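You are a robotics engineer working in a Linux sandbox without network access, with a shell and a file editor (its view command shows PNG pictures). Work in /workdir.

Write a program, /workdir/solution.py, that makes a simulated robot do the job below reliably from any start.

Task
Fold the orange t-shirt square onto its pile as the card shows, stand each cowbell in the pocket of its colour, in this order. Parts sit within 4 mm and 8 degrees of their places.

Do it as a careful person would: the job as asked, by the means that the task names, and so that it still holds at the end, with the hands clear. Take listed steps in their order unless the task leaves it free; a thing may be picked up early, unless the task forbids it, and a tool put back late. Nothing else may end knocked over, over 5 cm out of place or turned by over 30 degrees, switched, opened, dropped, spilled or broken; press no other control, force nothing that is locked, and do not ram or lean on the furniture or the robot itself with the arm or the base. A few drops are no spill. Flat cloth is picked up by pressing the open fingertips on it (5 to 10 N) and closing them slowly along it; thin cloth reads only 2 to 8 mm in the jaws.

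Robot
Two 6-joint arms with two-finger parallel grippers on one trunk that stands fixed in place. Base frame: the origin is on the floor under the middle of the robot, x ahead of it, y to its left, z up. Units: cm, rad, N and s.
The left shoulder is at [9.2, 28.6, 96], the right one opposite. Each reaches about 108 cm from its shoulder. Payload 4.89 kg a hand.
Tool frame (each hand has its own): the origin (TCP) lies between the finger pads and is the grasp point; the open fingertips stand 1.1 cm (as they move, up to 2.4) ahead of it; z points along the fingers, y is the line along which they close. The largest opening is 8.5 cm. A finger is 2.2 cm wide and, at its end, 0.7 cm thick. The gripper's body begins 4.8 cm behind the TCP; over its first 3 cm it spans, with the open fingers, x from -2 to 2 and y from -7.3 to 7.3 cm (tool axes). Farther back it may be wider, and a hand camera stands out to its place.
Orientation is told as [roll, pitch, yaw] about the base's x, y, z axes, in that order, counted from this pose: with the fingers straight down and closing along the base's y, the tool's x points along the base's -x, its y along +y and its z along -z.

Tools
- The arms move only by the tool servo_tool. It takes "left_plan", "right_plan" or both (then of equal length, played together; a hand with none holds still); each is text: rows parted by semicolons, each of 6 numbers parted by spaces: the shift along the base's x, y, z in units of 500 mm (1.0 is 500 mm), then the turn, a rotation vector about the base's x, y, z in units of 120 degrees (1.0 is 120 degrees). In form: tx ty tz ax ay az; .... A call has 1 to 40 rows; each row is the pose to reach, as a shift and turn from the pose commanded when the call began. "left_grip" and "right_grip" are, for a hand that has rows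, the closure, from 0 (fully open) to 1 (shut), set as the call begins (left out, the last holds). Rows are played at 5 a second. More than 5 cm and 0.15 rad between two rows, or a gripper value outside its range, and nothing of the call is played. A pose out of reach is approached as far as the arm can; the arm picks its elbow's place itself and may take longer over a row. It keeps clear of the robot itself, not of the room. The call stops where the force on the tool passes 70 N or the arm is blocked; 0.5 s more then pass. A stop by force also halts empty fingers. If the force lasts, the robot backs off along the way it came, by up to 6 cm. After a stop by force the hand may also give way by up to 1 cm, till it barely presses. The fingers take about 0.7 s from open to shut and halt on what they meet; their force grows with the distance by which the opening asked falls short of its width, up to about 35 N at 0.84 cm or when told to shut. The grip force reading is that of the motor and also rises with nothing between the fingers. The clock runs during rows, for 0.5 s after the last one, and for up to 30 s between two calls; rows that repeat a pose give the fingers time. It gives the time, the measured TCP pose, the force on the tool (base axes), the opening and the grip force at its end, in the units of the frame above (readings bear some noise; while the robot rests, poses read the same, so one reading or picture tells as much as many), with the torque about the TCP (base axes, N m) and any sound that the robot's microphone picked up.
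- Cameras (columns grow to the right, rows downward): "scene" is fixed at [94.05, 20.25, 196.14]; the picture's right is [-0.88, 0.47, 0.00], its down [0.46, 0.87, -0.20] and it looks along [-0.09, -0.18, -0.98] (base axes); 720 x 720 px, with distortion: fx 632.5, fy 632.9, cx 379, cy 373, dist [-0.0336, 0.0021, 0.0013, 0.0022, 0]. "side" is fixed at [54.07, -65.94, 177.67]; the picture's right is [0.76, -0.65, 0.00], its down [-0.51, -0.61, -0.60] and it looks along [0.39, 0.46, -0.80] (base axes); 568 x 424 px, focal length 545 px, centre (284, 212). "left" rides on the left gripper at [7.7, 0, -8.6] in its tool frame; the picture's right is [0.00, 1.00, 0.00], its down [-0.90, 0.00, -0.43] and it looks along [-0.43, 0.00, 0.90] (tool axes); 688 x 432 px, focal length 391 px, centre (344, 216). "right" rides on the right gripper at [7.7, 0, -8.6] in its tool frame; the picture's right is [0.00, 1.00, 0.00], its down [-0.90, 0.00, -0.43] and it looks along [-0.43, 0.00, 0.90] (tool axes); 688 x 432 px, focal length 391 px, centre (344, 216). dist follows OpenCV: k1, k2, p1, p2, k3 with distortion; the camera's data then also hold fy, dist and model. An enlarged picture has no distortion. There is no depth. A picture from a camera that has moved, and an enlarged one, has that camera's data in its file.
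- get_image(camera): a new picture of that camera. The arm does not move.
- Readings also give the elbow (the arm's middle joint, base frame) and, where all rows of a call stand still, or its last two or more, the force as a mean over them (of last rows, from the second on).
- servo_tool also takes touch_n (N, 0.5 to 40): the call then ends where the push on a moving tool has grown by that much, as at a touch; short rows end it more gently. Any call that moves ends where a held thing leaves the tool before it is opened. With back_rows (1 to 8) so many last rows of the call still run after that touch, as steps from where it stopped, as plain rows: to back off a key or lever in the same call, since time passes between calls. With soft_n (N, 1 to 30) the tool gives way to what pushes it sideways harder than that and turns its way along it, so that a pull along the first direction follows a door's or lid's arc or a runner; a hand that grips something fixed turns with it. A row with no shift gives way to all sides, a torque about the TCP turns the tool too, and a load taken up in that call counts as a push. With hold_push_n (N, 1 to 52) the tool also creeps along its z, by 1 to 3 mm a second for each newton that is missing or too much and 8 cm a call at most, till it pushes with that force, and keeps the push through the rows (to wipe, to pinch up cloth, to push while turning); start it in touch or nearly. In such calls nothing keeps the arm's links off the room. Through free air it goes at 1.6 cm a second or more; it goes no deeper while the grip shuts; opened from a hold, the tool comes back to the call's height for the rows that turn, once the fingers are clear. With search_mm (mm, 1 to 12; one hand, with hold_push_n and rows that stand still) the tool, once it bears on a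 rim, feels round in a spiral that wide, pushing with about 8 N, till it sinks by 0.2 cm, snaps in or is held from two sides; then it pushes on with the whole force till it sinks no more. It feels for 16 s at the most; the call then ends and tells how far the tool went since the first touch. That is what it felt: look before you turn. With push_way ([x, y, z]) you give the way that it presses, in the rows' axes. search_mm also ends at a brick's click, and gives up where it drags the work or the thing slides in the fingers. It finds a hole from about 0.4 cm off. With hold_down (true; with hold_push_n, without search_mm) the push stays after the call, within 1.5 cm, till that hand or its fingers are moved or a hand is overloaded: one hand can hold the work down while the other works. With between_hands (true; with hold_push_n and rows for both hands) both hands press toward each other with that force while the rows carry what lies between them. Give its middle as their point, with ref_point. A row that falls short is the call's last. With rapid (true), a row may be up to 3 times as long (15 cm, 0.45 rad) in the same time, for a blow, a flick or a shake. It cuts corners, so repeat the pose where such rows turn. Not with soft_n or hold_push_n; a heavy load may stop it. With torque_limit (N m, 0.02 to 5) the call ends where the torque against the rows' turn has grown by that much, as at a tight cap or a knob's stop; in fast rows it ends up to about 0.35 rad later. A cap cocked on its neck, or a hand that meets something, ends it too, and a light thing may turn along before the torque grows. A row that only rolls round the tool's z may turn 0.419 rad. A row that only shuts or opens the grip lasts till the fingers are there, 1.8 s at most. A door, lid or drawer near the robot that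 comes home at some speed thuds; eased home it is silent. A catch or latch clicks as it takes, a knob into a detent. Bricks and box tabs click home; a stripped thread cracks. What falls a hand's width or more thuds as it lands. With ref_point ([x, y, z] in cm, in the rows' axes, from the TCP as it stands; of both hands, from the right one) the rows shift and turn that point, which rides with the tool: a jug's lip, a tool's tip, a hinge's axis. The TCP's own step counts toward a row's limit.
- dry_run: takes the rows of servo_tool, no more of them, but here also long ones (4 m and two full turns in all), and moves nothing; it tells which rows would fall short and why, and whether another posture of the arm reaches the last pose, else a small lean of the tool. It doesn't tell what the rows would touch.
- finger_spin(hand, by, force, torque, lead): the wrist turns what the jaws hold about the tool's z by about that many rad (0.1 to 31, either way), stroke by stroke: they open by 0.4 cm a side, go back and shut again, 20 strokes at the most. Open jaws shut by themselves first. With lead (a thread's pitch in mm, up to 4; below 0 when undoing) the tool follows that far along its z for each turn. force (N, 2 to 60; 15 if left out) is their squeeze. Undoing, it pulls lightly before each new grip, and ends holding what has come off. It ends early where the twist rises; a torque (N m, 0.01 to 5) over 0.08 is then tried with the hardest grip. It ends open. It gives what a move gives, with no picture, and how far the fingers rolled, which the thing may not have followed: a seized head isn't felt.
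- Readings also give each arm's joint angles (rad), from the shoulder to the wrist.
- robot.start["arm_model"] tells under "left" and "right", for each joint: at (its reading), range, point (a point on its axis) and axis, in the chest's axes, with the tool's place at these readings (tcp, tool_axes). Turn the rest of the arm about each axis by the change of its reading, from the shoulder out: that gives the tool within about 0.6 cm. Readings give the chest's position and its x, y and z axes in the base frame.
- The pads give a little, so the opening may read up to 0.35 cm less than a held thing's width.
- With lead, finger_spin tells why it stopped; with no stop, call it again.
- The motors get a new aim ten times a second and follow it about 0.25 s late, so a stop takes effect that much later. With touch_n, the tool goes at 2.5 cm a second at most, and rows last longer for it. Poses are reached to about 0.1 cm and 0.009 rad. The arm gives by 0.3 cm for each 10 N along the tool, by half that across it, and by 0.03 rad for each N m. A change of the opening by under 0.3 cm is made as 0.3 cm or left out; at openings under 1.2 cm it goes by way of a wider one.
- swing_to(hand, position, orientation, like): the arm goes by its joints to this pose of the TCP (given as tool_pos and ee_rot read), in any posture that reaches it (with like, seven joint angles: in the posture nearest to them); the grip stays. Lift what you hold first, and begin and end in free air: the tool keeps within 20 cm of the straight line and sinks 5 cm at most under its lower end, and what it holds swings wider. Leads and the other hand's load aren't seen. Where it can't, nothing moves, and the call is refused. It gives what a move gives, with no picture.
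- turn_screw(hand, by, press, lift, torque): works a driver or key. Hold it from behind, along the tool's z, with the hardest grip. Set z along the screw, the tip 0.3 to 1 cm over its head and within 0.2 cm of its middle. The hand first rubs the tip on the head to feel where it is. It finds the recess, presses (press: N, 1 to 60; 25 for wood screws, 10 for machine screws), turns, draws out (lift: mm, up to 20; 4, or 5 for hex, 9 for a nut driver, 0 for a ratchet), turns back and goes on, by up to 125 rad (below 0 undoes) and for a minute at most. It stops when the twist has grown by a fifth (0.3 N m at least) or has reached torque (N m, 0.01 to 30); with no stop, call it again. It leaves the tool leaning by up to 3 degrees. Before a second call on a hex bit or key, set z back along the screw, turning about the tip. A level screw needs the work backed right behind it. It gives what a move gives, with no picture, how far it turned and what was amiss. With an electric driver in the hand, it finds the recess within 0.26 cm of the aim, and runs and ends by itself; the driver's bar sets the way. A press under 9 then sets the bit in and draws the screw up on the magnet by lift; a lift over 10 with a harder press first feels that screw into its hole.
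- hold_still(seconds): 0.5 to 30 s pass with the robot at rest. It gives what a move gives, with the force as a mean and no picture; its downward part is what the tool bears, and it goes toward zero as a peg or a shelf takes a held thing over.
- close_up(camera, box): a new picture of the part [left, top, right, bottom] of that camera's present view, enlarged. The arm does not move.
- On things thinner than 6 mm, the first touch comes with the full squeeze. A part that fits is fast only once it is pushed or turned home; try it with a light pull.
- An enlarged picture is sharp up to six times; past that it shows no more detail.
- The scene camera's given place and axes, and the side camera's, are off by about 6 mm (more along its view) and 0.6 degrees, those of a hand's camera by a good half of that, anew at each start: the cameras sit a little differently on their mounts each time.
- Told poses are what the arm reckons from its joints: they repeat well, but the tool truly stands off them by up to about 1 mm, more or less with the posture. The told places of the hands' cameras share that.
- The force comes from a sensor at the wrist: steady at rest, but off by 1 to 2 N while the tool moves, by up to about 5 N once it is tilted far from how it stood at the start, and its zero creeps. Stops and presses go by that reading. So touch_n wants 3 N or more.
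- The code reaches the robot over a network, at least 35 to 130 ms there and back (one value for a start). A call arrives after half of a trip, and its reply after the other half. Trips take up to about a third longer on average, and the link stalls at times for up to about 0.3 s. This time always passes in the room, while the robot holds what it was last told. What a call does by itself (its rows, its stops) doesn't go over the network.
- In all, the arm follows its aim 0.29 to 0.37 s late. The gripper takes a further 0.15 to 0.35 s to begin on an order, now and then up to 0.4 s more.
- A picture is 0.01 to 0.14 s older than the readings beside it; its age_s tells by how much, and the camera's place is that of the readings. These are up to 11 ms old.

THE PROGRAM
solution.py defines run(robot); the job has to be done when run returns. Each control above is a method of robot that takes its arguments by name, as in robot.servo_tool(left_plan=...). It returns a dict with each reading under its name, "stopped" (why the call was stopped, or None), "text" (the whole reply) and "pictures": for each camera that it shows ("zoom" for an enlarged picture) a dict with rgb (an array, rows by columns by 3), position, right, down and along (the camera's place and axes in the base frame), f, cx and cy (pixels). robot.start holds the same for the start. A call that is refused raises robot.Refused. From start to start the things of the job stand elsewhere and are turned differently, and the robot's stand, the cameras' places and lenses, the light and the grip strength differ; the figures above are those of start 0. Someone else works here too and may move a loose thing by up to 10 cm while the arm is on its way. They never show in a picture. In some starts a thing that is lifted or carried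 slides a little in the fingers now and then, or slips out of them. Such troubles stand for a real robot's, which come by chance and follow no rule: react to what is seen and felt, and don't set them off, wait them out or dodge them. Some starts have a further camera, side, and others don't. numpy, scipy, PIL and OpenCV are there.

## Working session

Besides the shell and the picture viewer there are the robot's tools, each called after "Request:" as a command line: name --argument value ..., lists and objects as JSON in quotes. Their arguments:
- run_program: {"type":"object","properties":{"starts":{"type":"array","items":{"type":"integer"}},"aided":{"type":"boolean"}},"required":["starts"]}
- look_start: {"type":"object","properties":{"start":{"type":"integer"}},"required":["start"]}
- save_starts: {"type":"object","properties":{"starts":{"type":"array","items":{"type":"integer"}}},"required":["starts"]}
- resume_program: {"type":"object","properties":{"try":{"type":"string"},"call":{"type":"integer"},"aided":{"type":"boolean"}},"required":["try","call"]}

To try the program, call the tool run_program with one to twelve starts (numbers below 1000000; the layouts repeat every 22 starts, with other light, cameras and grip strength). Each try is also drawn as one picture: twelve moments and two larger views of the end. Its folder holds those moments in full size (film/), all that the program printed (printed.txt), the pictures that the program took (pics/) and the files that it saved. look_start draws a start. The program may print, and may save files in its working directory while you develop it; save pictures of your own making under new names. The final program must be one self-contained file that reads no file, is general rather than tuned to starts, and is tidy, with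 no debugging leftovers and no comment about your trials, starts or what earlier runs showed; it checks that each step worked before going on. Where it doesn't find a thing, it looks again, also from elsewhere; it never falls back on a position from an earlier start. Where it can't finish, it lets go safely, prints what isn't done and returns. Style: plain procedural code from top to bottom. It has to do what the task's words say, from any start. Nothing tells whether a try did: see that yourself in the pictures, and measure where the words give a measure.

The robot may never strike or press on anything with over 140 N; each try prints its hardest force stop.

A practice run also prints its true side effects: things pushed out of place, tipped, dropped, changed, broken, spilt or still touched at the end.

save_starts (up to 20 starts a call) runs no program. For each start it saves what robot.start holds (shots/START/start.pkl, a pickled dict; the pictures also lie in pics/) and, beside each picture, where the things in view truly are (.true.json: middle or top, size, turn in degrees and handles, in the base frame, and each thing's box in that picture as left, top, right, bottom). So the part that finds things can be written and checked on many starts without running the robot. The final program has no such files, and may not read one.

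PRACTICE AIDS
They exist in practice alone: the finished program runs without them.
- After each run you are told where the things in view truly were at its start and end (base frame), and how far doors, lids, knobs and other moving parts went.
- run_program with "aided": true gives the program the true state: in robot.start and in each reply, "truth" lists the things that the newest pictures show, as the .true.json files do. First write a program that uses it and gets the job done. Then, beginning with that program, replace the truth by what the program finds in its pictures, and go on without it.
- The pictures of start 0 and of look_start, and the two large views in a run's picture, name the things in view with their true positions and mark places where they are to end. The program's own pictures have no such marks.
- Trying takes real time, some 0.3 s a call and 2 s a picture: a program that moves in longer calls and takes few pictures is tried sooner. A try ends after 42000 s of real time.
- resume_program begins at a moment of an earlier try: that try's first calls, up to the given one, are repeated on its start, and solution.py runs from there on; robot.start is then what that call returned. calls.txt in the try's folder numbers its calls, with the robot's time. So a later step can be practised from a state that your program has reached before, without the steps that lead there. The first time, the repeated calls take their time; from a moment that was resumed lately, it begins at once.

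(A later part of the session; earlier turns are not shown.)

```bash
cd /workdir && for k in 1587 1597 1601; do echo == $k; grep -E '^[0-9]+ .*(lay_face|spread_sh)' runs/016_start$k/log.txt | sed 's/<wrapped//g;s/<fold_shirt//' | cut -c1-220; done; grep -E 'would meet' runs/016_start{1588,1593,1597}/log.txt | cut -c1-420; ls runs/016_start1597/film runs/016_start1601/film | tr '\n' ' '
```

```text
== 1587
072 travel<look<spread_shirt t=163.0 real=445   | l [38.4, 12.8, 28.3] F[-0.3, -0.5, 0.0] w8.51 g0 | r [18.3, -60.4, 26.4] F[-1.0, -0.2, -0.2] w8.51 g0
074 travel<pinch<spread_shirt t=169.0 real=461   | l [21.5, -53.7, 6.3] F[0.1, -0.2, -0.1] w5.04 g0 | r [27.4, -72.5, 6.4] F[-1.3, -0.2, 1.2] w5.04 g0
075 pinch<spread_shirt t=170.6 real=504   | l [21.5, -53.7, 0.4] F[-0.9, -0.6, 3.7] w5.04 g0 | r [27.4, -72.5, 0.8] F[0.6, -0.5, 6.6] w5.04 g0
076 pinch<spread_shirt t=174.5 real=688   | l [21.5, -53.8, 0.4] F[0.7, -2.5, 5.6] w0.44 g31 | r [27.6, -72.4, 0.8] F[-1.6, 1.3, 7.6] w0.29 g31
077 draw_cloth<spread_shirt t=182.9 real=970   | l [22.0, -15.4, 1.0] F[0.5, -2.0, -1.1] w0.44 g31 | r [22.0, -55.4, 1.1] F[-1.4, 0.2, 1.7] w0.29 g30
078 let_go<spread_shirt t=184.8 real=1062   | l [21.9, -15.4, 1.3] F[0.9, -2.0, -1.0] w3.51 g0 | r [21.9, -55.5, 1.2] F[-1.0, 0.1, 1.4] w3.44 g0
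079 let_go<spread_shirt t=186.3 real=1128   | l [20.3, -14.7, 12.9] F[0.3, -1.5, -1.7] w3.51 g0 | r [20.3, -56.2, 12.8] F[-1.3, 0.1, 0.5] w3.48 g0
082 travel<pinch<lay_face_down t=199.7 real=1173   | l [28.9, -53.3, 6.3] F[0.2, -1.1, -1.9] w4.52 g0 | r [9.6, -53.5, 6.4] F[-0.9, -0.5, 0.9] w3.48 g0
083 pinch<lay_face_down t=201.4 real=1242   | l [28.9, -53.4, 0.7] F[1.1, -1.2, 4.7] w4.56 g1 | r [9.7, -53.5, 0.8] F[-1.3, -0.9, 7.7] w3.48 g1
084 pinch<lay_face_down t=204.5 real=1447   | l [28.9, -53.4, 0.7] F[1.6, -2.9, 4.8] w0.44 g31 | r [9.7, -53.5, 0.8] F[-2.7, 2.1, 9.3] w0.25 g30
085 draw_cloth<lay_face_down t=213.2 real=1817   | l [27.2, -17.2, 25.8] F[8.9, -10.7, -3.1] w0.36 g31 | r [27.1, -55.5, 25.7] F[-8.5, 7.3, 1.3] w0.25 g31
086 draw_cloth<lay_face_down t=216.1 real=1881   | l [-2.8, -17.2, 1.5] F[8.6, -10.7, -1.2] w0.36 g31 | r [-3.0, -55.6, 1.2] F[-8.8, 8.2, 1.5] w0.25 g31
087 draw_cloth<fold_over<lay_face_down t=219.8 real=1991   | l [6.4, -17.1, 1.5] F[5.0, -3.9, 2.8] w0.32 g31 | r [6.8, -54.4, 1.3] F[-4.3, 5.5, -3.0] w0.25 g31
088 let_go<fold_over<lay_face_down t=221.9 real=2045   | l [6.5, -17.0, 1.6] F[-0.5, 0.8, 3.1] w3.04 g0 | r [6.8, -54.6, 1.6] F[-0.1, 0.5, -1.3] w3.04 g0
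089 let_go<fold_over<lay_face_down t=223.7 real=2063   | l [9.0, -16.9, 12.6] F[-0.3, 1.7, 2.8] w3.04 g0 | r [9.2, -53.9, 12.6] F[0.5, 1.1, -4.0] w3.04 g0
== 1597
074 travel<look<spread_shirt t=171.4 real=519   | l [43.3, 8.1, 28.3] F[-0.3, 0.2, 0.3] w8.52 g0 | r [20.6, -65.7, 26.8] F[-0.2, 0.4, 0.5] w8.52 g0
076 travel<pinch<spread_shirt t=177.4 real=537   | l [20.5, -57.8, 6.3] F[-0.1, 0.3, 1.0] w5.04 g0 | r [27.9, -76.0, 6.4] F[0.4, -0.3, 1.2] w5.04 g0
077 pinch<spread_shirt t=179.2 real=582   | l [20.6, -57.8, 0.5] F[-0.9, 0.5, 3.6] w5.04 g0 | r [28.2, -76.3, 1.6] F[4.4, 1.6, 19.6] w5.24 g6
078 pinch<spread_shirt t=181.1 real=656   | l [20.5, -57.9, 0.5] F[-1.1, -1.1, 7.5] w0.48 g13 | r [27.9, -75.9, 0.7] F[0.6, -0.1, 1.3] w0.00 g28
079 let_go<pinch<spread_shirt t=184.0 real=773   | l [20.5, -57.8, 0.5] F[-0.1, 0.1, 2.6] w3.00 g0 | r [27.9, -76.0, 0.9] F[0.4, -0.5, 1.3] w3.00 g0
080 let_go<pinch<spread_shirt t=185.6 real=811   | l [20.4, -56.8, 12.2] F[-0.3, 0.0, -0.1] w3.00 g0 | r [26.6, -76.8, 12.6] F[-0.2, 0.7, 0.7] w3.00 g0
081 travel<look<spread_shirt t=190.5 real=829   | l [43.2, 8.1, 27.0] F[0.2, 0.1, -0.2] w3.04 g0 | r [20.6, -65.8, 26.8] F[-0.1, -0.2, 0.1] w8.52 g0
083 travel<pinch<spread_shirt t=196.7 real=857   | l [19.4, -58.0, 6.3] F[-0.5, 0.2, 0.4] w5.04 g0 | r [26.9, -75.6, 6.2] F[0.0, -0.2, 0.9] w5.04 g0
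084 pinch<spread_shirt t=198.5 real=902   | l [19.4, -58.1, 0.5] F[0.2, 0.9, 4.9] w5.04 g1 | r [26.8, -75.6, 0.8] F[-2.1, -0.7, 11.0] w5.12 g2
085 pinch<spread_shirt t=200.7 real=997   | l [19.4, -58.1, 0.5] F[-0.8, 0.3, 4.9] w0.48 g36 | r [26.9, -75.7, 0.7] F[0.4, -0.8, 7.7] w0.24 g36
086 draw_cloth<spread_shirt t=208.6 real=1624   | l [22.0, -20.8, 1.0] F[0.0, 1.0, 0.5] w0.48 g35 | r [22.0, -60.8, 1.0] F[0.4, 0.0, 1.3] w0.20 g36
087 let_go<spread_shirt t=210.6 real=1751   | l [21.9, -20.8, 1.3] F[-0.5, 1.3, -0.2] w3.48 g0 | r [21.9, -60.8, 1.2] F[0.6, 0.2, 1.0] w3.52 g0
088 let_go<spread_shirt t=212.1 real=1794   | l [20.2, -20.0, 12.8] F[-0.4, 0.1, -0.4] w3.48 g0 | r [20.3, -61.5, 12.8] F[0.0, -0.2, 1.0] w3.52 g0
091 travel<pinch<lay_face_down t=225.8 real=1831   | l [28.7, -59.2, 6.1] F[-0.3, 0.9, -0.3] w4.52 g0 | r [10.6, -58.1, 6.4] F[0.5, -0.1, 1.6] w3.52 g0
092 pinch<lay_face_down t=227.5 real=1860   | l [28.7, -59.2, 0.6] F[-0.9, 0.5, 7.1] w4.56 g2 | r [10.7, -58.1, 0.7] F[0.3, -0.5, 8.1] w3.52 g1
093 pinch<lay_face_down t=230.7 real=1960   | l [28.8, -59.3, 0.6] F[0.2, 2.5, 8.4] w0.40 g37 | r [10.7, -58.1, 0.8] F[-0.3, 2.0, 10.5] w0.20 g36
094 draw_cloth<lay_face_down t=239.6 real=2221   | l [27.2, -22.6, 25.9] F[8.6, -7.9, -1.2] w0.36 g36 | r [27.2, -60.8, 25.7] F[-9.7, 9.5, 2.2] w0.20 g36
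095 draw_cloth<lay_face_down t=242.8 real=2315   | l [-2.9, -22.6, 1.5] F[9.2, -7.8, -0.7] w0.36 g36 | r [-2.9, -60.9, 1.2] F[-9.8, 9.8, 2.1] w0.20 g36
096 draw_cloth<fold_over<lay_face_down t=246.6 real=2437   | l [6.4, -22.5, 1.5] F[5.3, -6.4, 1.1] w0.36 g36 | r [6.8, -59.7, 1.3] F[-6.1, 5.9, 0.2] w0.20 g36
097 let_go<fold_over<lay_face_down t=249.1 real=2505   | l [6.4, -22.2, 1.5] F[-0.6, -0.5, 2.1] w3.04 g0 | r [6.7, -60.0, 1.5] F[-0.3, 0.6, -0.8] w3.00 g0
098 let_go<fold_over<lay_face_down t=250.6 real=2528   | l [8.9, -22.2, 12.6] F[-0.4, -0.4, 0.3] w3.04 g0 | r [9.2, -59.3, 12.5] F[0.0, 0.1, -0.9] w3.00 g0
== 1601
086 travel<look<spread_shirt t=199.4 real=617   | l [38.5, 12.7, 28.3] F[-0.3, -0.3, -0.3] w8.53 g0 | r [11.5, -67.1, 26.6] F[-1.6, -0.6, -0.2] w8.53 g0
088 travel<pinch<spread_shirt t=205.9 real=638   | l [8.2, -61.5, 6.4] F[-1.0, -0.3, 0.7] w5.04 g0 | r [22.7, -75.0, 6.3] F[-0.8, -0.6, -0.4] w5.04 g0
089 pinch<spread_shirt t=207.7 real=694   | l [8.2, -61.5, 0.7] F[-1.5, 0.7, 3.6] w5.04 g1 | r [22.6, -75.0, 1.0] F[-2.6, -1.8, 11.2] w5.15 g3
090 pinch<spread_shirt t=209.9 real=798   | l [8.2, -61.6, 0.7] F[-2.0, -1.3, 6.2] w0.39 g34 | r [22.8, -75.1, 0.8] F[-0.7, -1.1, 5.1] w0.21 g34
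091 draw_cloth<spread_shirt t=218.4 real=1049   | l [22.0, -15.6, 1.0] F[-0.5, 0.0, 1.3] w0.39 g34 | r [22.0, -55.5, 0.9] F[0.1, 0.0, 0.7] w0.21 g34
092 let_go<spread_shirt t=220.4 real=1165   | l [22.0, -15.6, 1.2] F[-0.8, 0.0, 1.1] w3.51 g0 | r [22.0, -55.6, 1.2] F[-0.4, -0.6, 0.8] w3.48 g0
093 let_go<spread_shirt t=222.0 real=1204   | l [20.3, -14.8, 12.8] F[-0.8, -0.5, 0.6] w3.51 g0 | r [20.3, -56.2, 12.7] F[-0.7, -0.9, -0.3] w3.48 g0
096 travel<pinch<lay_face_down t=235.3 real=1249   | l [29.1, -52.1, 6.2] F[-0.3, 0.1, 0.7] w4.47 g0 | r [5.2, -48.7, 6.4] F[-0.4, -0.7, 0.3] w3.48 g0
097 pinch<lay_face_down t=237.0 real=1332   | l [29.1, -52.1, 0.8] F[-0.9, 0.5, 10.7] w4.55 g2 | r [5.3, -48.7, 0.8] F[-0.7, -1.1, 9.8] w3.51 g1
098 pinch<lay_face_down t=238.6 real=1430   | l [29.1, -52.1, 0.8] F[-1.1, 0.6, 9.4] w0.57 g23 | r [5.3, -48.7, 0.8] F[-0.6, 1.1, 8.6] w0.23 g34
099 draw_cloth<lay_face_down t=247.3 real=1866   | l [24.4, -17.3, 22.9] F[8.6, -9.6, 1.4] w0.47 g21 | r [24.4, -55.5, 22.9] F[-9.7, 8.6, 0.4] w0.23 g34
100 draw_cloth<lay_face_down t=250.1 real=1954   | l [-2.7, -17.4, 1.5] F[9.4, -9.6, 0.9] w0.47 g20 | r [-2.9, -55.6, 1.2] F[-9.5, 9.2, 1.0] w0.23 g33
101 draw_cloth<fold_over<lay_face_down t=254.0 real=2085   | l [6.5, -17.3, 1.4] F[6.2, -5.3, -0.4] w0.44 g34 | r [6.8, -54.5, 1.4] F[-7.7, 6.3, -0.5] w0.23 g34
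102 let_go<fold_over<lay_face_down t=256.3 real=2155   | l [6.4, -17.0, 1.5] F[-0.2, 0.3, 0.8] w3.04 g0 | r [6.7, -54.7, 1.4] F[-2.5, 0.7, 0.1] w2.99 g0
103 let_go<fold_over<lay_face_down t=257.9 real=2178   | l [9.0, -17.0, 12.6] F[-0.2, 0.4, -0.5] w3.04 g0 | r [9.3, -54.0, 12.5] F[-2.2, 1.0, -1.3] w3.04 g0
runs/016_start1588/log.txt:050 travel<pinch<lay_face_down t=124.6 real=825  ['left hand out of reach, approached as far as the arm can: row 18 (row 18: the arm would meet the other arm; short by 2.0 cm and 0.0 rad)'] | l [7.0, -41.2, 17.4] F[0.2, -0.1, -0.1] w3.49 g0 | r [26.2, -38.6, 17.2] F[1.2, -0.4, -0.8] w4.47 g0
runs/016_start1588/log.txt:051 travel<pinch<lay_face_down t=131.9 real=841  ['left hand out of reach, approached as far as the arm can: row 33 (row 33: the arm would meet the other arm; short by 1.9 cm and 0.017 rad)', 'right hand out of reach, approached as far as the arm can: row 33 (row 33: the arm would meet the other arm; short by 1.1 cm and 0.0 rad)'] | l [6.9, -41.2, 17.4] F[0.1, -0.4, 0.2] w3.49 g0 | r [25.4,
runs/016_start1593/log.txt:074 travel<pinch<lay_face_down t=182.0 real=989  ['left hand out of reach, approached as far as the arm can: row 18 (row 18: the arm would meet the other arm; short by 1.6 cm and 0.0 rad)', 'right hand out of reach, approached as far as the arm can: row 18 (row 18: the arm would meet the other arm; short by 1.0 cm and 0.0 rad)'] | l [6.9, -41.4, 17.4] F[-0.8, 1.1, -1.2] w3.52 g0 | r [25.4, 
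runs/016_start1593/log.txt:075 travel<pinch<lay_face_down t=189.6 real=1011  ['left hand out of reach, approached as far as the arm can: row 34 (row 34: the arm would meet the other arm; short by 1.4 cm and 0.017 rad)', 'right hand out of reach, approached as far as the arm can: row 34 (row 34: the arm would meet the other arm; short by 1.1 cm and 0.0 rad)'] | l [6.9, -41.7, 17.3] F[-0.6, 0.4, -0.8] w3.52 g0 | r [25.
runs/016_start1597/log.txt:111 travel<look t=287.8 real=2840  ['left hand out of reach, approached as far as the arm can: row 9 (row 9: the arm would meet the other arm; short by 3.5 cm and 0.07 rad)', 'right hand out of reach, approached as far as the arm can: row 9 (row 9: the arm would meet the other arm; short by 1.5 cm and 0.0 rad)'] | l [-12.6, -53.3, 28.8] F[-0.5, 0.9, 0.5] w8.52 g0 | r [-29.3, -64.1, 28.6] F[
runs/016_start1597/log.txt:112 travel<look t=296.7 real=2866  ['left hand out of reach, approached as far as the arm can: row 40 (row 40: the arm would meet the other arm; short by 2.7 cm and 0.035 rad)'] | l [-13.2, -52.6, 26.9] F[-0.7, 1.0, -0.4] w8.52 g0 | r [-29.3, -64.0, 27.1] F[-0.1, 0.5, 0.1] w3.04 g0
runs/016_start1597/film: 00_0s.png 01_20s.png 02_37s.png 03_57s.png 04_78s.png 05_95s.png 06_126s.png 07_152s.png 08_181s.png 09_212s.png 10_256s.png 11_297s.png  runs/016_start1601/film: 00_0s.png 01_19s.png 02_39s.png 03_57s.png 04_77s.png 05_93s.png 06_122s.png 07_149s.png 08_183s.png 09_218s.png 10_264s.png 11_302s.png 
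```

```bash
cd /workdir && cat build.sh && wc -l src/*
```

```text
#!/bin/bash
cd /workdir; CORE="src/a_base.py src/b_see.py src/c_find.py src/d_things.py src/e_shirt.py src/f_run.py"
if [ "$1" = final ]; then cat $CORE > solution.py; else cat $CORE src/z_dev.py src/x_log.py src/$1.py > solution.py; fi
python3 -m py_compile solution.py && wc -l solution.py
  312 src/a_base.py
  220 src/b_see.py
  285 src/c_find.py
  365 src/d_things.py
  425 src/e_shirt.py
   48 src/f_run.py
   12 src/x_bells.py
   27 src/x_full.py
   46 src/x_log.py
   41 src/x_survey.py
   68 src/z_dev.py
 1849 total
```

```bash
cd /workdir && cat src/a_base.py src/b_see.py
```

```text
"""Folds the orange t-shirt onto its pile, then stands each cowbell in its pocket.

All places are in the table's frame, in cm: the origin is the front left corner of
the top, x runs away from the robot, y to the left (so the table lies at y < 0) and
z up. Angles are in degrees. A pose is a pair of TCP position and rotation matrix.
"""
import itertools

import cv2
import numpy as np
from scipy.spatial.transform import Rotation

HANDS = ("left", "right")
SIDE = {"left": 1.0, "right": -1.0}
UP = np.array([0.0, 0.0, 1.0])
FINGERS_DOWN = np.diag([-1.0, 1.0, -1.0])
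CAMERA_MOUNT = np.array([7.7, 0.0, -8.6])
OPEN = 8.5
TRAVEL_HEIGHT = 17.0
# Balls that cover the gripper's body, its fingers and the camera: x, y, z in the tool's frame, and radius.
GRIPPER_BALLS = np.array([(0, 4.7, -5.5, 2.6), (0, -4.7, -5.5, 2.6), (0, 3, 0, 1.8), (0, -3, 0, 1.8), (7.7, 0, -9.5, 2.8)])

TABLE_TOP = 74.0
TABLE_DEPTH, TABLE_WIDTH, TABLE_RIM = 68.0, 123.0, 1.8
BOARD_HALF = np.array([3.32, 13.5])
POCKET_PITCH, POCKET_FLOOR, POCKET_RIM = 5.4, 1.8, 2.4
FOLDED = np.array([22.0, 18.0])
PILE_HEIGHT = 4.1
COLOURS = ("gold", "silver", "red", "green", "blue")

# Colours as (log red/green, log blue/green), counted from those of the table top.
CHROMA = {"gold": (0.45, -1.25), "silver": (0.20, -0.15), "red": (1.40, -0.27), "green": (-0.55, -0.70),
          "blue": (-0.38, 0.48), "cloth": (0.82, -0.70), "wood": (0.52, -0.58)}

# What the program knows: the robot, its last reply, the table's frame, the commanded
# poses, each camera's corrections and the places of the things.
state = {}


class Trouble(Exception):
    """A step has failed in a way that the program cannot mend."""


# ---------------------------------------------------------------- geometry

def heading(angle):
    return np.array([np.cos(np.radians(angle)), np.sin(np.radians(angle))])


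def bearing(vector):
    return np.degrees(np.arctan2(vector[1], vector[0]))


def wrap(angle, period=360.0):
    return (angle + period / 2) % period - period / 2


def unit(vector):
    return vector / max(np.linalg.norm(vector), 1e-9)


def about_z(angle):
    cos, sin = heading(angle)
    return np.array([[cos, -sin, 0.0], [sin, cos, 0.0], [0.0, 0.0, 1.0]])


def leaning(angle, toward):
    """The rotation that swings fingers pointing down by this angle toward a bearing."""
    axis = np.array([*heading(toward - 90), 0.0])
    return Rotation.from_rotvec(axis * np.radians(angle)).as_matrix()


def grip_turn(yaw, lean=0.0):
    """Fingers closing across the bearing yaw and leaning toward it, so both tips stay level."""
    return leaning(lean, yaw) @ about_z(yaw) @ FINGERS_DOWN


def tips_ahead(width):
    """How far the fingertips stand ahead of the TCP at this opening."""
    return np.sqrt(32.5 - (width / 2 - 0.6) ** 2) - 3.27


def tips_at(place, height, turn, width=0.0):
    """The pose that has the fingertips at this place and height."""
    return np.array([place[0], place[1], height]) - turn[:, 2] * tips_ahead(width), turn


def tips_of(pose, width=0.0):
    return pose[0] + pose[1][:, 2] * tips_ahead(width)


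def shifted(pose, shift):
    return pose[0] + shift, pose[1]


def carried(pose, start, end):
    """Where a pose gets to when it rides along from the pose start to the pose end."""
    turn = end[1] @ start[1].T
    return end[0] + turn @ (pose[0] - start[0]), turn @ pose[1]


def lean_of(turn):
    return np.degrees(np.arccos(np.clip(-turn[2, 2], -1, 1)))


def angle_between(pose, other):
    return np.degrees(Rotation.from_matrix(pose[1] @ other[1].T).magnitude())


def pieces(corners, closed=False, length=0.3):
    """A line through these corners, cut into short pieces."""
    corners = np.array([*corners, *corners[:closed]], float)
    run = np.concatenate([[0], np.cumsum(np.linalg.norm(np.diff(corners, axis=0), axis=1))])
    marks = np.linspace(0, run[-1], int(run[-1] / length) + 2)
    points = np.stack([np.interp(marks, run, corners[:, i]) for i in range(3)], 1)
    return np.stack([points[:-1], points[1:]], 1)


def to_segment(points, start, end):
    """Distance of each point from a line segment."""
    along = end - start
    share = np.clip((points - start) @ along / max(along @ along, 1e-9), 0, 1)
    return np.linalg.norm(points - start - share[..., None] * along, axis=-1)


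def to_rectangle(points, middle, yaw, half):
    """Distance of each point from a rectangle; negative inside."""
    local = np.abs((points - middle) @ np.stack([heading(yaw), heading(yaw + 90)], 1)) - half
    return np.linalg.norm(np.maximum(local, 0), axis=-1) + np.minimum(local.max(-1), 0)


# ---------------------------------------------------------------- the arms

def posture(hand, pose):
    """The reach to spare (cm), the wrist's roll and the arm's bearing at a pose."""
    position, turn = pose
    wrist = position - 24.2 * turn[:, 2] - state["shoulder"][hand]
    arm = bearing(wrist) + SIDE[hand] * np.degrees(np.arcsin(min(1, 13.4 / np.hypot(*wrist[:2]))))
    link = unit(np.cross(turn[:, 2], [*heading(arm + 90), 0]))
    joint = wrist - 10 * link
    spare = 81.65 - np.hypot(joint[:2] @ heading(arm), joint[2])
    return spare, bearing([-turn[:, 0] @ link, -turn[:, 1] @ link]), arm


def reaches(hand, pose, margin=1.0):
    spare, roll, _ = posture(hand, pose)
    return spare > margin and abs(roll) < 168


def within_reach(hand, pose):
    """The pose, leaned outward about the fingertips as far as the arm's length demands."""
    tips = tips_of(pose)
    outward = bearing(tips - state["shoulder"][hand])
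    for lean in range(0, 60, 2):
        leaned = tips_at(tips, tips[2], leaning(lean, outward) @ pose[1])
        if posture(hand, leaned)[0] > 0.8:
            break
    return leaned


def extra_lean(hand, pose):
    return angle_between(pose, within_reach(hand, pose))


def arm_balls(hand, pose):
    """Balls that cover an arm from the elbow to the fingertips."""
    position, turn = pose
    shoulder, left = state["shoulder"][hand], np.array([*heading(posture(hand, pose)[2] + 90), 0])
    wrist = position - 24.2 * turn[:, 2]
    joint = wrist - 10 * unit(np.cross(turn[:, 2], left))
    chord = joint + 12.7 * SIDE[hand] * left - shoulder
    elbow = shoulder + chord / 2 + unit(np.cross(chord, left)) * np.sqrt(max(0, 40.85 ** 2 - chord @ chord / 4))
    links = pieces([elbow, shoulder + chord, joint, wrist, position - 8 * turn[:, 2]], length=2.0)[:, 1]
    return np.vstack([[(*elbow - inward * SIDE[hand] * left, 6.0) for inward in (0, 7, 14)], np.insert(links, 3, 4.5, 1),
                      np.column_stack([position + GRIPPER_BALLS[:, :3] @ turn.T, GRIPPER_BALLS[:, 3]])])


def arms_apart(poses):
    """The gap between the two arms when the hands have these poses."""
    left, right = (arm_balls(hand, poses[hand]) for hand in HANDS)
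    return (np.linalg.norm(left[:, None, :3] - right[:, :3], axis=-1) - left[:, 3:] - right[:, 3]).min()


def least_gap(stations):
    return min(arms_apart({hand: within_reach(hand, station[hand]) for hand in HANDS}) for station in stations)


def unrolled(hand, pose):
    """A pose as position, lean vector and a yaw that is continuous over the wrist's range."""
    lean, toward = lean_of(pose[1]), bearing(pose[1][:, 2])
    yaw = bearing((leaning(lean, toward).T @ pose[1] @ FINGERS_DOWN)[:, 0])
    _, roll, arm = posture(hand, pose)
    return np.array([*pose[0], *(lean * heading(toward)), arm + roll + wrap(yaw - arm - roll)])


def rolled(numbers):
    lean = numbers[3:5]
    return numbers[:3], leaning(np.linalg.norm(lean), bearing(lean)) @ about_z(numbers[5]) @ FINGERS_DOWN


def measured(hand):
    reply = state["reply"]
    turn = Rotation.from_euler("xyz", reply[hand + "_ee_rot"]).as_matrix() @ FINGERS_DOWN
    return state["axes"].T @ (reply[hand + "_tool_pos"] - state["origin"]), state["axes"].T @ turn


def opening(hand):
    return state["reply"][hand + "_gripper_width"]


def push_up(hand):
    return state["reply"][hand + "_contact_force"][2]


def play(rows, widths=None, **options):
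    """Plays poses row by row, for one hand or both. Tells whether they ran to their end."""
    for hand, width in (widths or {}).items():
        options[hand + "_grip"] = float(np.clip(1 - width / OPEN, 0, 1))
    for first in range(0, len(next(iter(rows.values()))), 40):
        for hand, poses in rows.items():
            position, turn = state["aim"][hand]
            options[hand + "_plan"] = "; ".join(
                " ".join("%.5f" % value for value in (
                    *state["axes"] @ (p - position) / 50,
                    *state["axes"] @ Rotation.from_matrix(r @ turn.T).as_rotvec() / np.radians(120)))
                for p, r in poses[first:first + 40])
            state["aim"][hand] = poses[first:first + 40][-1]
        reply = state["reply"] = state["robot"].servo_tool(**options)
        astray = any(np.linalg.norm(measured(hand)[0] - state["aim"][hand][0]) > 1.5 for hand in rows)
        if reply["stopped"] or astray or "hold_push_n" in options:
            state["aim"].update({hand: measured(hand) for hand in rows})
            if reply["stopped"] or (astray and "hold_push_n" not in options):
                return False
    return True


def rows_through(stations, step):
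    """Rows from the commanded poses through stations; each station holds a pose for each moving hand."""
    rows = {hand: [] for hand in stations[0]}
    here = {hand: unrolled(hand, state["aim"][hand]) for hand in rows}
    for station in stations:
        there = {hand: unrolled(hand, within_reach(hand, station[hand])) for hand in rows}
        gaps = [there[hand] - here[hand] for hand in rows]
        count = int(np.ceil(max(0.5, *(np.linalg.norm(gap[:3]) / step for gap in gaps),
                                *((np.linalg.norm(gap[3:5]) + abs(gap[5])) / 8.3 for gap in gaps))))
        for hand, gap in zip(rows, gaps):
            rows[hand] += [rolled(here[hand] + gap * (k + 1) / count) for k in range(count)]
        here = there
    return rows


def move_through(stations, widths=None, step=4.5, hold=0, **options):
    """Takes one hand or both through stations, and holds the last one for so many rows."""
    return play({hand: poses + poses[-1:] * hold for hand, poses in rows_through(stations, step).items()}, widths, **options)


def move(hand, poses, **options):
    return move_through([{hand: pose} for pose in poses], **options)


def set_fingers(widths, rows=2):
    return play({hand: [state["aim"][hand]] * rows for hand in widths}, widths)


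def raised(pose):
    return shifted(pose, UP * max(0.0, TRAVEL_HEIGHT - tips_of(pose)[2]))


def backed(pose, distance):
    return shifted(pose, -pose[1][:, 2] * distance)


def resting(hand):
    """A pose in front of the hand's own shoulder, clear of the other arm."""
    forward = bearing(state["axes"][0])
    return tips_at(state["shoulder"][hand][:2] + 44 * heading(forward + 12 * SIDE[hand]), 27, grip_turn(forward))


def nearer_hand(place):
    return min(HANDS, key=lambda hand: np.linalg.norm(place - state["shoulder"][hand][:2]) - 6 * SIDE[hand])


def safe_route(start, end):
    """The stations between two pairs of poses that keep the arms apart: none, by turns, or drawn back toward rest."""
    def drawn_back(poses):
        return {hand: shifted(pose, 16 * unit(resting(hand)[0] - pose[0])) for hand, pose in poses.items()}

    def gap(route):
        rows = rows_through([start, *route, end], 3.0)
        return min(arms_apart(dict(zip(rows, pair))) for pair in zip(*rows.values()))

    rest = {hand: resting(hand) for hand in HANDS}
    routes = ([], [drawn_back(start)], [drawn_back(end)], *([dict(start, **{hand: end[hand]})] for hand in HANDS),
              [drawn_back(start), drawn_back(end)], *([dict(start, **{hand: rest[hand]}), dict(end, **{hand: rest[hand]})] for hand in HANDS), [rest])
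    enough = min(5.0, arms_apart(state["aim"]) - 0.5, arms_apart(end) - 0.5)
    for route in routes:
        if gap(route) > enough:
            return route
    return max(routes, key=gap)


def travel(goals, widths=None, hold=1):
    """Takes empty hands to poses: up, across above all things, and down. A hand with no goal goes to rest."""
    goals = {hand: goals.get(hand, resting(hand)) for hand in HANDS}
    end = {hand: within_reach(hand, raised(pose)) for hand, pose in goals.items()}
    for detour in ([], [{hand: resting(hand) for hand in HANDS}]):
        start = {hand: raised(pose) for hand, pose in state["aim"].items()}
        if widths and min(tips_of(pose)[2] for pose in state["aim"].values()) < 7:
            move_through([start])
        if move_through([start, *(detour or safe_route(start, end)), end, goals], widths, hold=hold):
            return
    raise Trouble("an arm cannot get to where it is needed")

# ---------------------------------------------------------------- pictures

def in_table_frame(picture, camera):
    """A picture's data in the table's frame. A hand's camera is placed by what it saw of its fingers."""
    shot = dict(picture, camera=camera, position=state["axes"].T @ (picture["position"] - state["origin"]))
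    for name in ("right", "down", "along"):
        shot[name] = state["axes"].T @ picture[name]
    if camera in state["mount"]:
        position, turn = measured(camera)
        shot["position"] = position + turn @ state["mount"][camera]
    return shot


def take(camera):
    """A new picture from a hand. Its first ones also calibrate that camera."""
    picture = state["robot"].get_image(camera=camera)["pictures"][camera]
    if camera not in state["mount"] and opening(camera) > OPEN - 0.2:
        note_mount(camera, picture)
    if camera not in state["tint"]:
        note_tint(in_table_frame(picture, camera), (30, -60), (28, 58))
    return in_table_frame(picture, camera)


def pixels(shot, points):
    """Where points fall in a picture, as column and row."""
    ray = points - shot["position"]
    depth = np.maximum(ray @ shot["along"], 1e-3)
    x, y = np.clip(ray @ shot["right"] / depth, -3, 3), np.clip(ray @ shot["down"] / depth, -3, 3)
    if shot.get("dist") is not None:
        k1, k2, p1, p2, k3 = shot["dist"]
        r2 = x * x + y * y
        gain = 1 + k1 * r2 + k2 * r2 ** 2 + k3 * r2 ** 3
        x, y = x * gain + 2 * p1 * x * y + p2 * (r2 + 2 * x * x), y * gain + p1 * (r2 + 2 * y * y) + 2 * p2 * x * y
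    return np.stack([shot["f"] * x + shot["cx"] - 0.5, shot.get("fy", shot["f"]) * y + shot["cy"] - 0.5], -1)


def plan_view(shot, middle, half, height=0.0, scale=6):
    """A picture redrawn as a map of the plane at this height; x runs down the rows, y along the columns."""
    half = np.broadcast_to(half, 2)
    axes = [middle[i] - half[i] + np.arange(int(2 * half[i] * scale) + 1) / scale for i in (0, 1)]
    places = np.stack(np.meshgrid(*axes, indexing="ij"), -1)
    where = pixels(shot, np.dstack([places, np.full(places.shape[:2], height)])).astype(np.float32)
    clear = np.ones(shot["rgb"].shape[:2], np.uint8)
    if shot["camera"] in HANDS:
        for side in (-1, 1):
            fingers = np.array([(0.28, 0.25), (0.32, 0.13), (0.44, 0.13), (0.72, 0.38), (1.0, 0.44), (1.0, 0.6), (0.42, 0.6)])
            cv2.fillPoly(clear, [(fingers * (side, 1) * shot["f"] + (shot["cx"], shot["cy"])).astype(np.int32)], 0)
    rgb = cv2.remap(cv2.GaussianBlur(shot["rgb"], (0, 0), 0.8), where, None, cv2.INTER_LINEAR)
    logs = np.log(rgb.astype(np.float32) + 3)
    eye = shot["position"]
    return {"rgb": rgb, "places": places, "scale": scale, "light": logs.mean(-1),
            "behind": eye[:2] + (places - eye[:2]) * eye[2] / (eye[2] - height),
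            "seen": cv2.remap(clear, where, None, cv2.INTER_NEAREST) > 0,
            "chroma": logs[..., ::2] - logs[..., 1:2] - state["tint"].get(shot["camera"], 0.0)}


def note_tint(shot, middle, half):
    """Takes the table top, the bluest large thing in view, as a camera's colour reference."""
    state["tint"].pop(shot["camera"], None)
    view = plan_view(shot, middle, half, scale=2)
    chroma = view["chroma"][view["seen"] & (view["light"] > np.log(45))]
    if len(chroma) < 100:
        raise Trouble("the table is not in view")
    blueness = 2 * chroma[:, 1] - chroma[:, 0]
    low, high = np.percentile(blueness, [85, 96])
    tint = np.median(chroma[(blueness >= low) & (blueness <= high)], 0)
    state["tint"][shot["camera"]] = np.median(chroma[np.linalg.norm(chroma - tint, axis=1) < 0.15], 0)


def opened(mask, size):
    disc = cv2.getStructuringElement(cv2.MORPH_ELLIPSE, (int(size) | 1, int(size) | 1))
    return cv2.morphologyEx(mask.astype(np.uint8), cv2.MORPH_OPEN, disc) > 0


def grown(mask, size):
    disc = cv2.getStructuringElement(cv2.MORPH_ELLIPSE, (int(size) | 1, int(size) | 1))
    return cv2.dilate(mask.astype(np.uint8), disc) > 0


def blobs(mask, least):
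    """The connected parts of a mask with at least so many pixels, largest first."""
    _, labels, stats, _ = cv2.connectedComponentsWithStats(mask.astype(np.uint8))
    return [labels == i + 1 for i in np.argsort(-stats[1:, 4]) if stats[i + 1, 4] >= least]


def edge_field(shot):
    """For each pixel the edge's strength (0 to 1) and its direction, as a vector at twice the angle."""
    if "edges" not in shot:
        logs = np.log(cv2.GaussianBlur(shot["rgb"].astype(np.float32), (0, 0), 1.1) + 12)
        light = logs.mean(-1, keepdims=True)
        channels = light + 2.0 * (logs - light)
        dx, dy = (cv2.Sobel(channels, -1, *order) / 8 for order in ((1, 0), (0, 1)))
        field = np.dstack([(dy * dy - dx * dx).mean(-1), (-2 * dx * dy).mean(-1)])
        strength = np.linalg.norm(field, axis=-1, keepdims=True) ** 0.5 + 1e-6
        shot["edges"] = field / strength / (strength + 0.05)
    return shot["edges"]


def edge_match(shot, outline, shifts):
    """How well an outline, under each of the shifts, lies on the picture's edges."""
    ends = pixels(shot, outline)
    run = (ends[:, 1] - ends[:, 0]) @ (1, 1j)
    way = run ** 2 / (np.abs(run) ** 2 + 1e-9)
    weight = np.abs(run) * np.all((ends[:, 0] > 0) & (ends[:, 0] < shot["rgb"].shape[1::-1]), 1)
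    weight /= max(weight.sum(), 0.4 * np.abs(run).sum())
    found = cv2.remap(edge_field(shot), pixels(shot, outline.mean(1) + shifts[:, None]).astype(np.float32), None, cv2.INTER_LINEAR)
    return found[..., 0] @ (way.real * weight) + found[..., 1] @ (way.imag * weight)


def grid(span, step, dimensions=2):
    marks = np.arange(-round(span / step), round(span / step) + 1) * step
    return np.stack(np.meshgrid(*[marks] * dimensions, *[[0.0]] * (3 - dimensions)), -1).reshape(-1, 3)


def best_fit(shot, outline_at, place, yaws, span, step):
    """The score, place and yaw at which an outline fits best, searched first widely and then finely."""
    best = (-1.0, place, 0.0)
    for _ in range(3):
        shifts = grid(span, step)
        for yaw in yaws:
            scores = edge_match(shot, outline_at(place, yaw), shifts)
            if scores.max() > best[0]:
                best = scores.max(), place + shifts[np.argmax(scores), :2], yaw
        score, place, yaw = best
        span, step, yaws = step, step / 2.5, yaw + (yaws[1] - yaws[0]) * np.array([-0.8, -0.4, 0, 0.4, 0.8])
        best = (-1.0, place, yaw)
    return score, place, yaw


def note_mount(hand, picture):
    """Finds where a hand's camera really sits, from the edges of the open fingers in its picture."""
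    turn = state["axes"] @ measured(hand)[1]
    shot = dict(picture, position=CAMERA_MOUNT, **{name: turn.T @ picture[name] for name in ("right", "down", "along")})
    lines = ([(1.1, 4.44, 1.0), (1.1, 4.44, -2.65)], [(1.1, 4.96, 1.0), (1.1, 4.96, -2.65), (1.1, 4.44, -2.65)],
             [(1.1, 4.96, 1.1), (1.1, 4.26, 1.1)], [(-1.0, 4.26, 0.6), (-1.0, 4.26, -1.85)],
             [(0.8, 4.26, 1.02), (-0.7, 4.26, 1.02)])
    outline = np.vstack([pieces(np.multiply(line, (1, side, 1))) for line in lines for side in (-1, 1)])
    shift = np.zeros(3)
    for span, step in ((1.2, 0.1), (0.14, 0.02)):
        shifts = shift + grid(span, step, 3)
        scores = edge_match(shot, outline, shifts)
        shift = shifts[np.argmax(scores)]
    if scores.max() > 0.5:
        state["mount"][hand] = CAMERA_MOUNT - shift


def look_pose(hand, place, distance, slant=15.0, yaw=None):
    """A pose whose camera sees the place from this distance, in the picture's free upper half."""
    if yaw is None:
        yaw = bearing(place - state["shoulder"][hand][:2])
    for slant in np.arange(slant, 60, 3):
        turn = grip_turn(yaw, slant - 17)
        eye = np.array([*(place - distance * np.sin(np.radians(slant)) * heading(yaw)),
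                        distance * np.cos(np.radians(slant))])
        pose = eye - turn @ CAMERA_MOUNT, turn
        if posture(hand, pose)[0] > 1.5:
            break
    return pose


def look(place, distance, slant=15.0, yaw=None, hand=None):
    """A picture of a place, by default from the nearer hand; the other hand gets out of the way."""
    place = np.asarray(place, float)
    hand = hand or nearer_hand(place)
    travel({hand: look_pose(hand, place, distance, slant, yaw)}, {hand: OPEN})
    return take(hand)


# ---------------------------------------------------------------- the table

def top_and_rim(view):
    """The table's blue top, and whatever is as warm in colour as its wooden rim."""
    top = view["seen"] & (np.linalg.norm(view["chroma"], axis=-1) < 0.2) & (view["light"] > np.log(30))
    return opened(top, 1.5 * view["scale"]), view["seen"] & (view["chroma"][..., 0] > 0.3)


def table_edge(view, axis):
    """Where the table's front edge (axis 0) or left end (axis 1) lies, and how many cm of it show."""
    top, rim = top_and_rim(view)
    inward, gap = (1, -1)[axis], round(0.6 * view["scale"])
    counts = (np.roll(top, -inward * gap, axis) & np.roll(rim, inward * gap, axis)).sum(1 - axis)
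    counts[:gap + 1] = counts[-gap - 1:] = 0
    best = np.argmax(counts)
    near = slice(max(best - 2 * gap, 0), best + 2 * gap + 1)
    offsets = view["places"].mean(1 - axis)[near, axis]
    return np.average(offsets, weights=counts[near] + 1e-6) - inward * TABLE_RIM, counts[best] / view["scale"]


def set_frame(corner, angle):
    state["origin"], state["axes"] = np.array([*corner, TABLE_TOP]), about_z(angle)
    state["shoulder"] = {hand: state["axes"].T @ ((6.0, 42.0 * SIDE[hand], 96.0) - state["origin"]) for hand in HANDS}
    state["aim"] = {hand: measured(hand) for hand in HANDS}


def shift_frame(shift):
    set_frame((state["origin"] + state["axes"] @ (*shift, 0))[:2], bearing(state["axes"][:, 0]))


def find_table(picture):
    """Sets the frame roughly, from the scene camera's picture. Tells whether the table's corner was found."""
    set_frame((0.0, 0.0), 0.0)
    shot = in_table_frame(picture, "scene")
    note_tint(shot, (85, -15), (55, 75))
    view = plan_view(shot, (90, -15), (75, 115), scale=3)
    top, rim = top_and_rim(view)
    edges = view["places"][grown(top, 3) & ~top & grown(rim, 5)]

    def sharpness(angle):
        return sum(np.sum(np.histogram(edges @ heading(angle + turn), np.arange(-220, 220, 0.7))[0] ** 2.0)
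                   for turn in (0, 90))

    angle = max(np.arange(0, 90, 0.25), key=sharpness)
    spread = view["places"][blobs(top, 1)[0]]
    set_frame((0.0, 0.0), min(angle, angle - 90, key=lambda depth: np.std(spread @ heading(depth))))
    view = plan_view(in_table_frame(picture, "scene"), (45, -10), (75, 110), scale=4)
    (front, front_length), (end, end_length) = table_edge(view, 0), table_edge(view, 1)
    shift_frame((front, end))
    return front_length > 30 and end_length > 11
```

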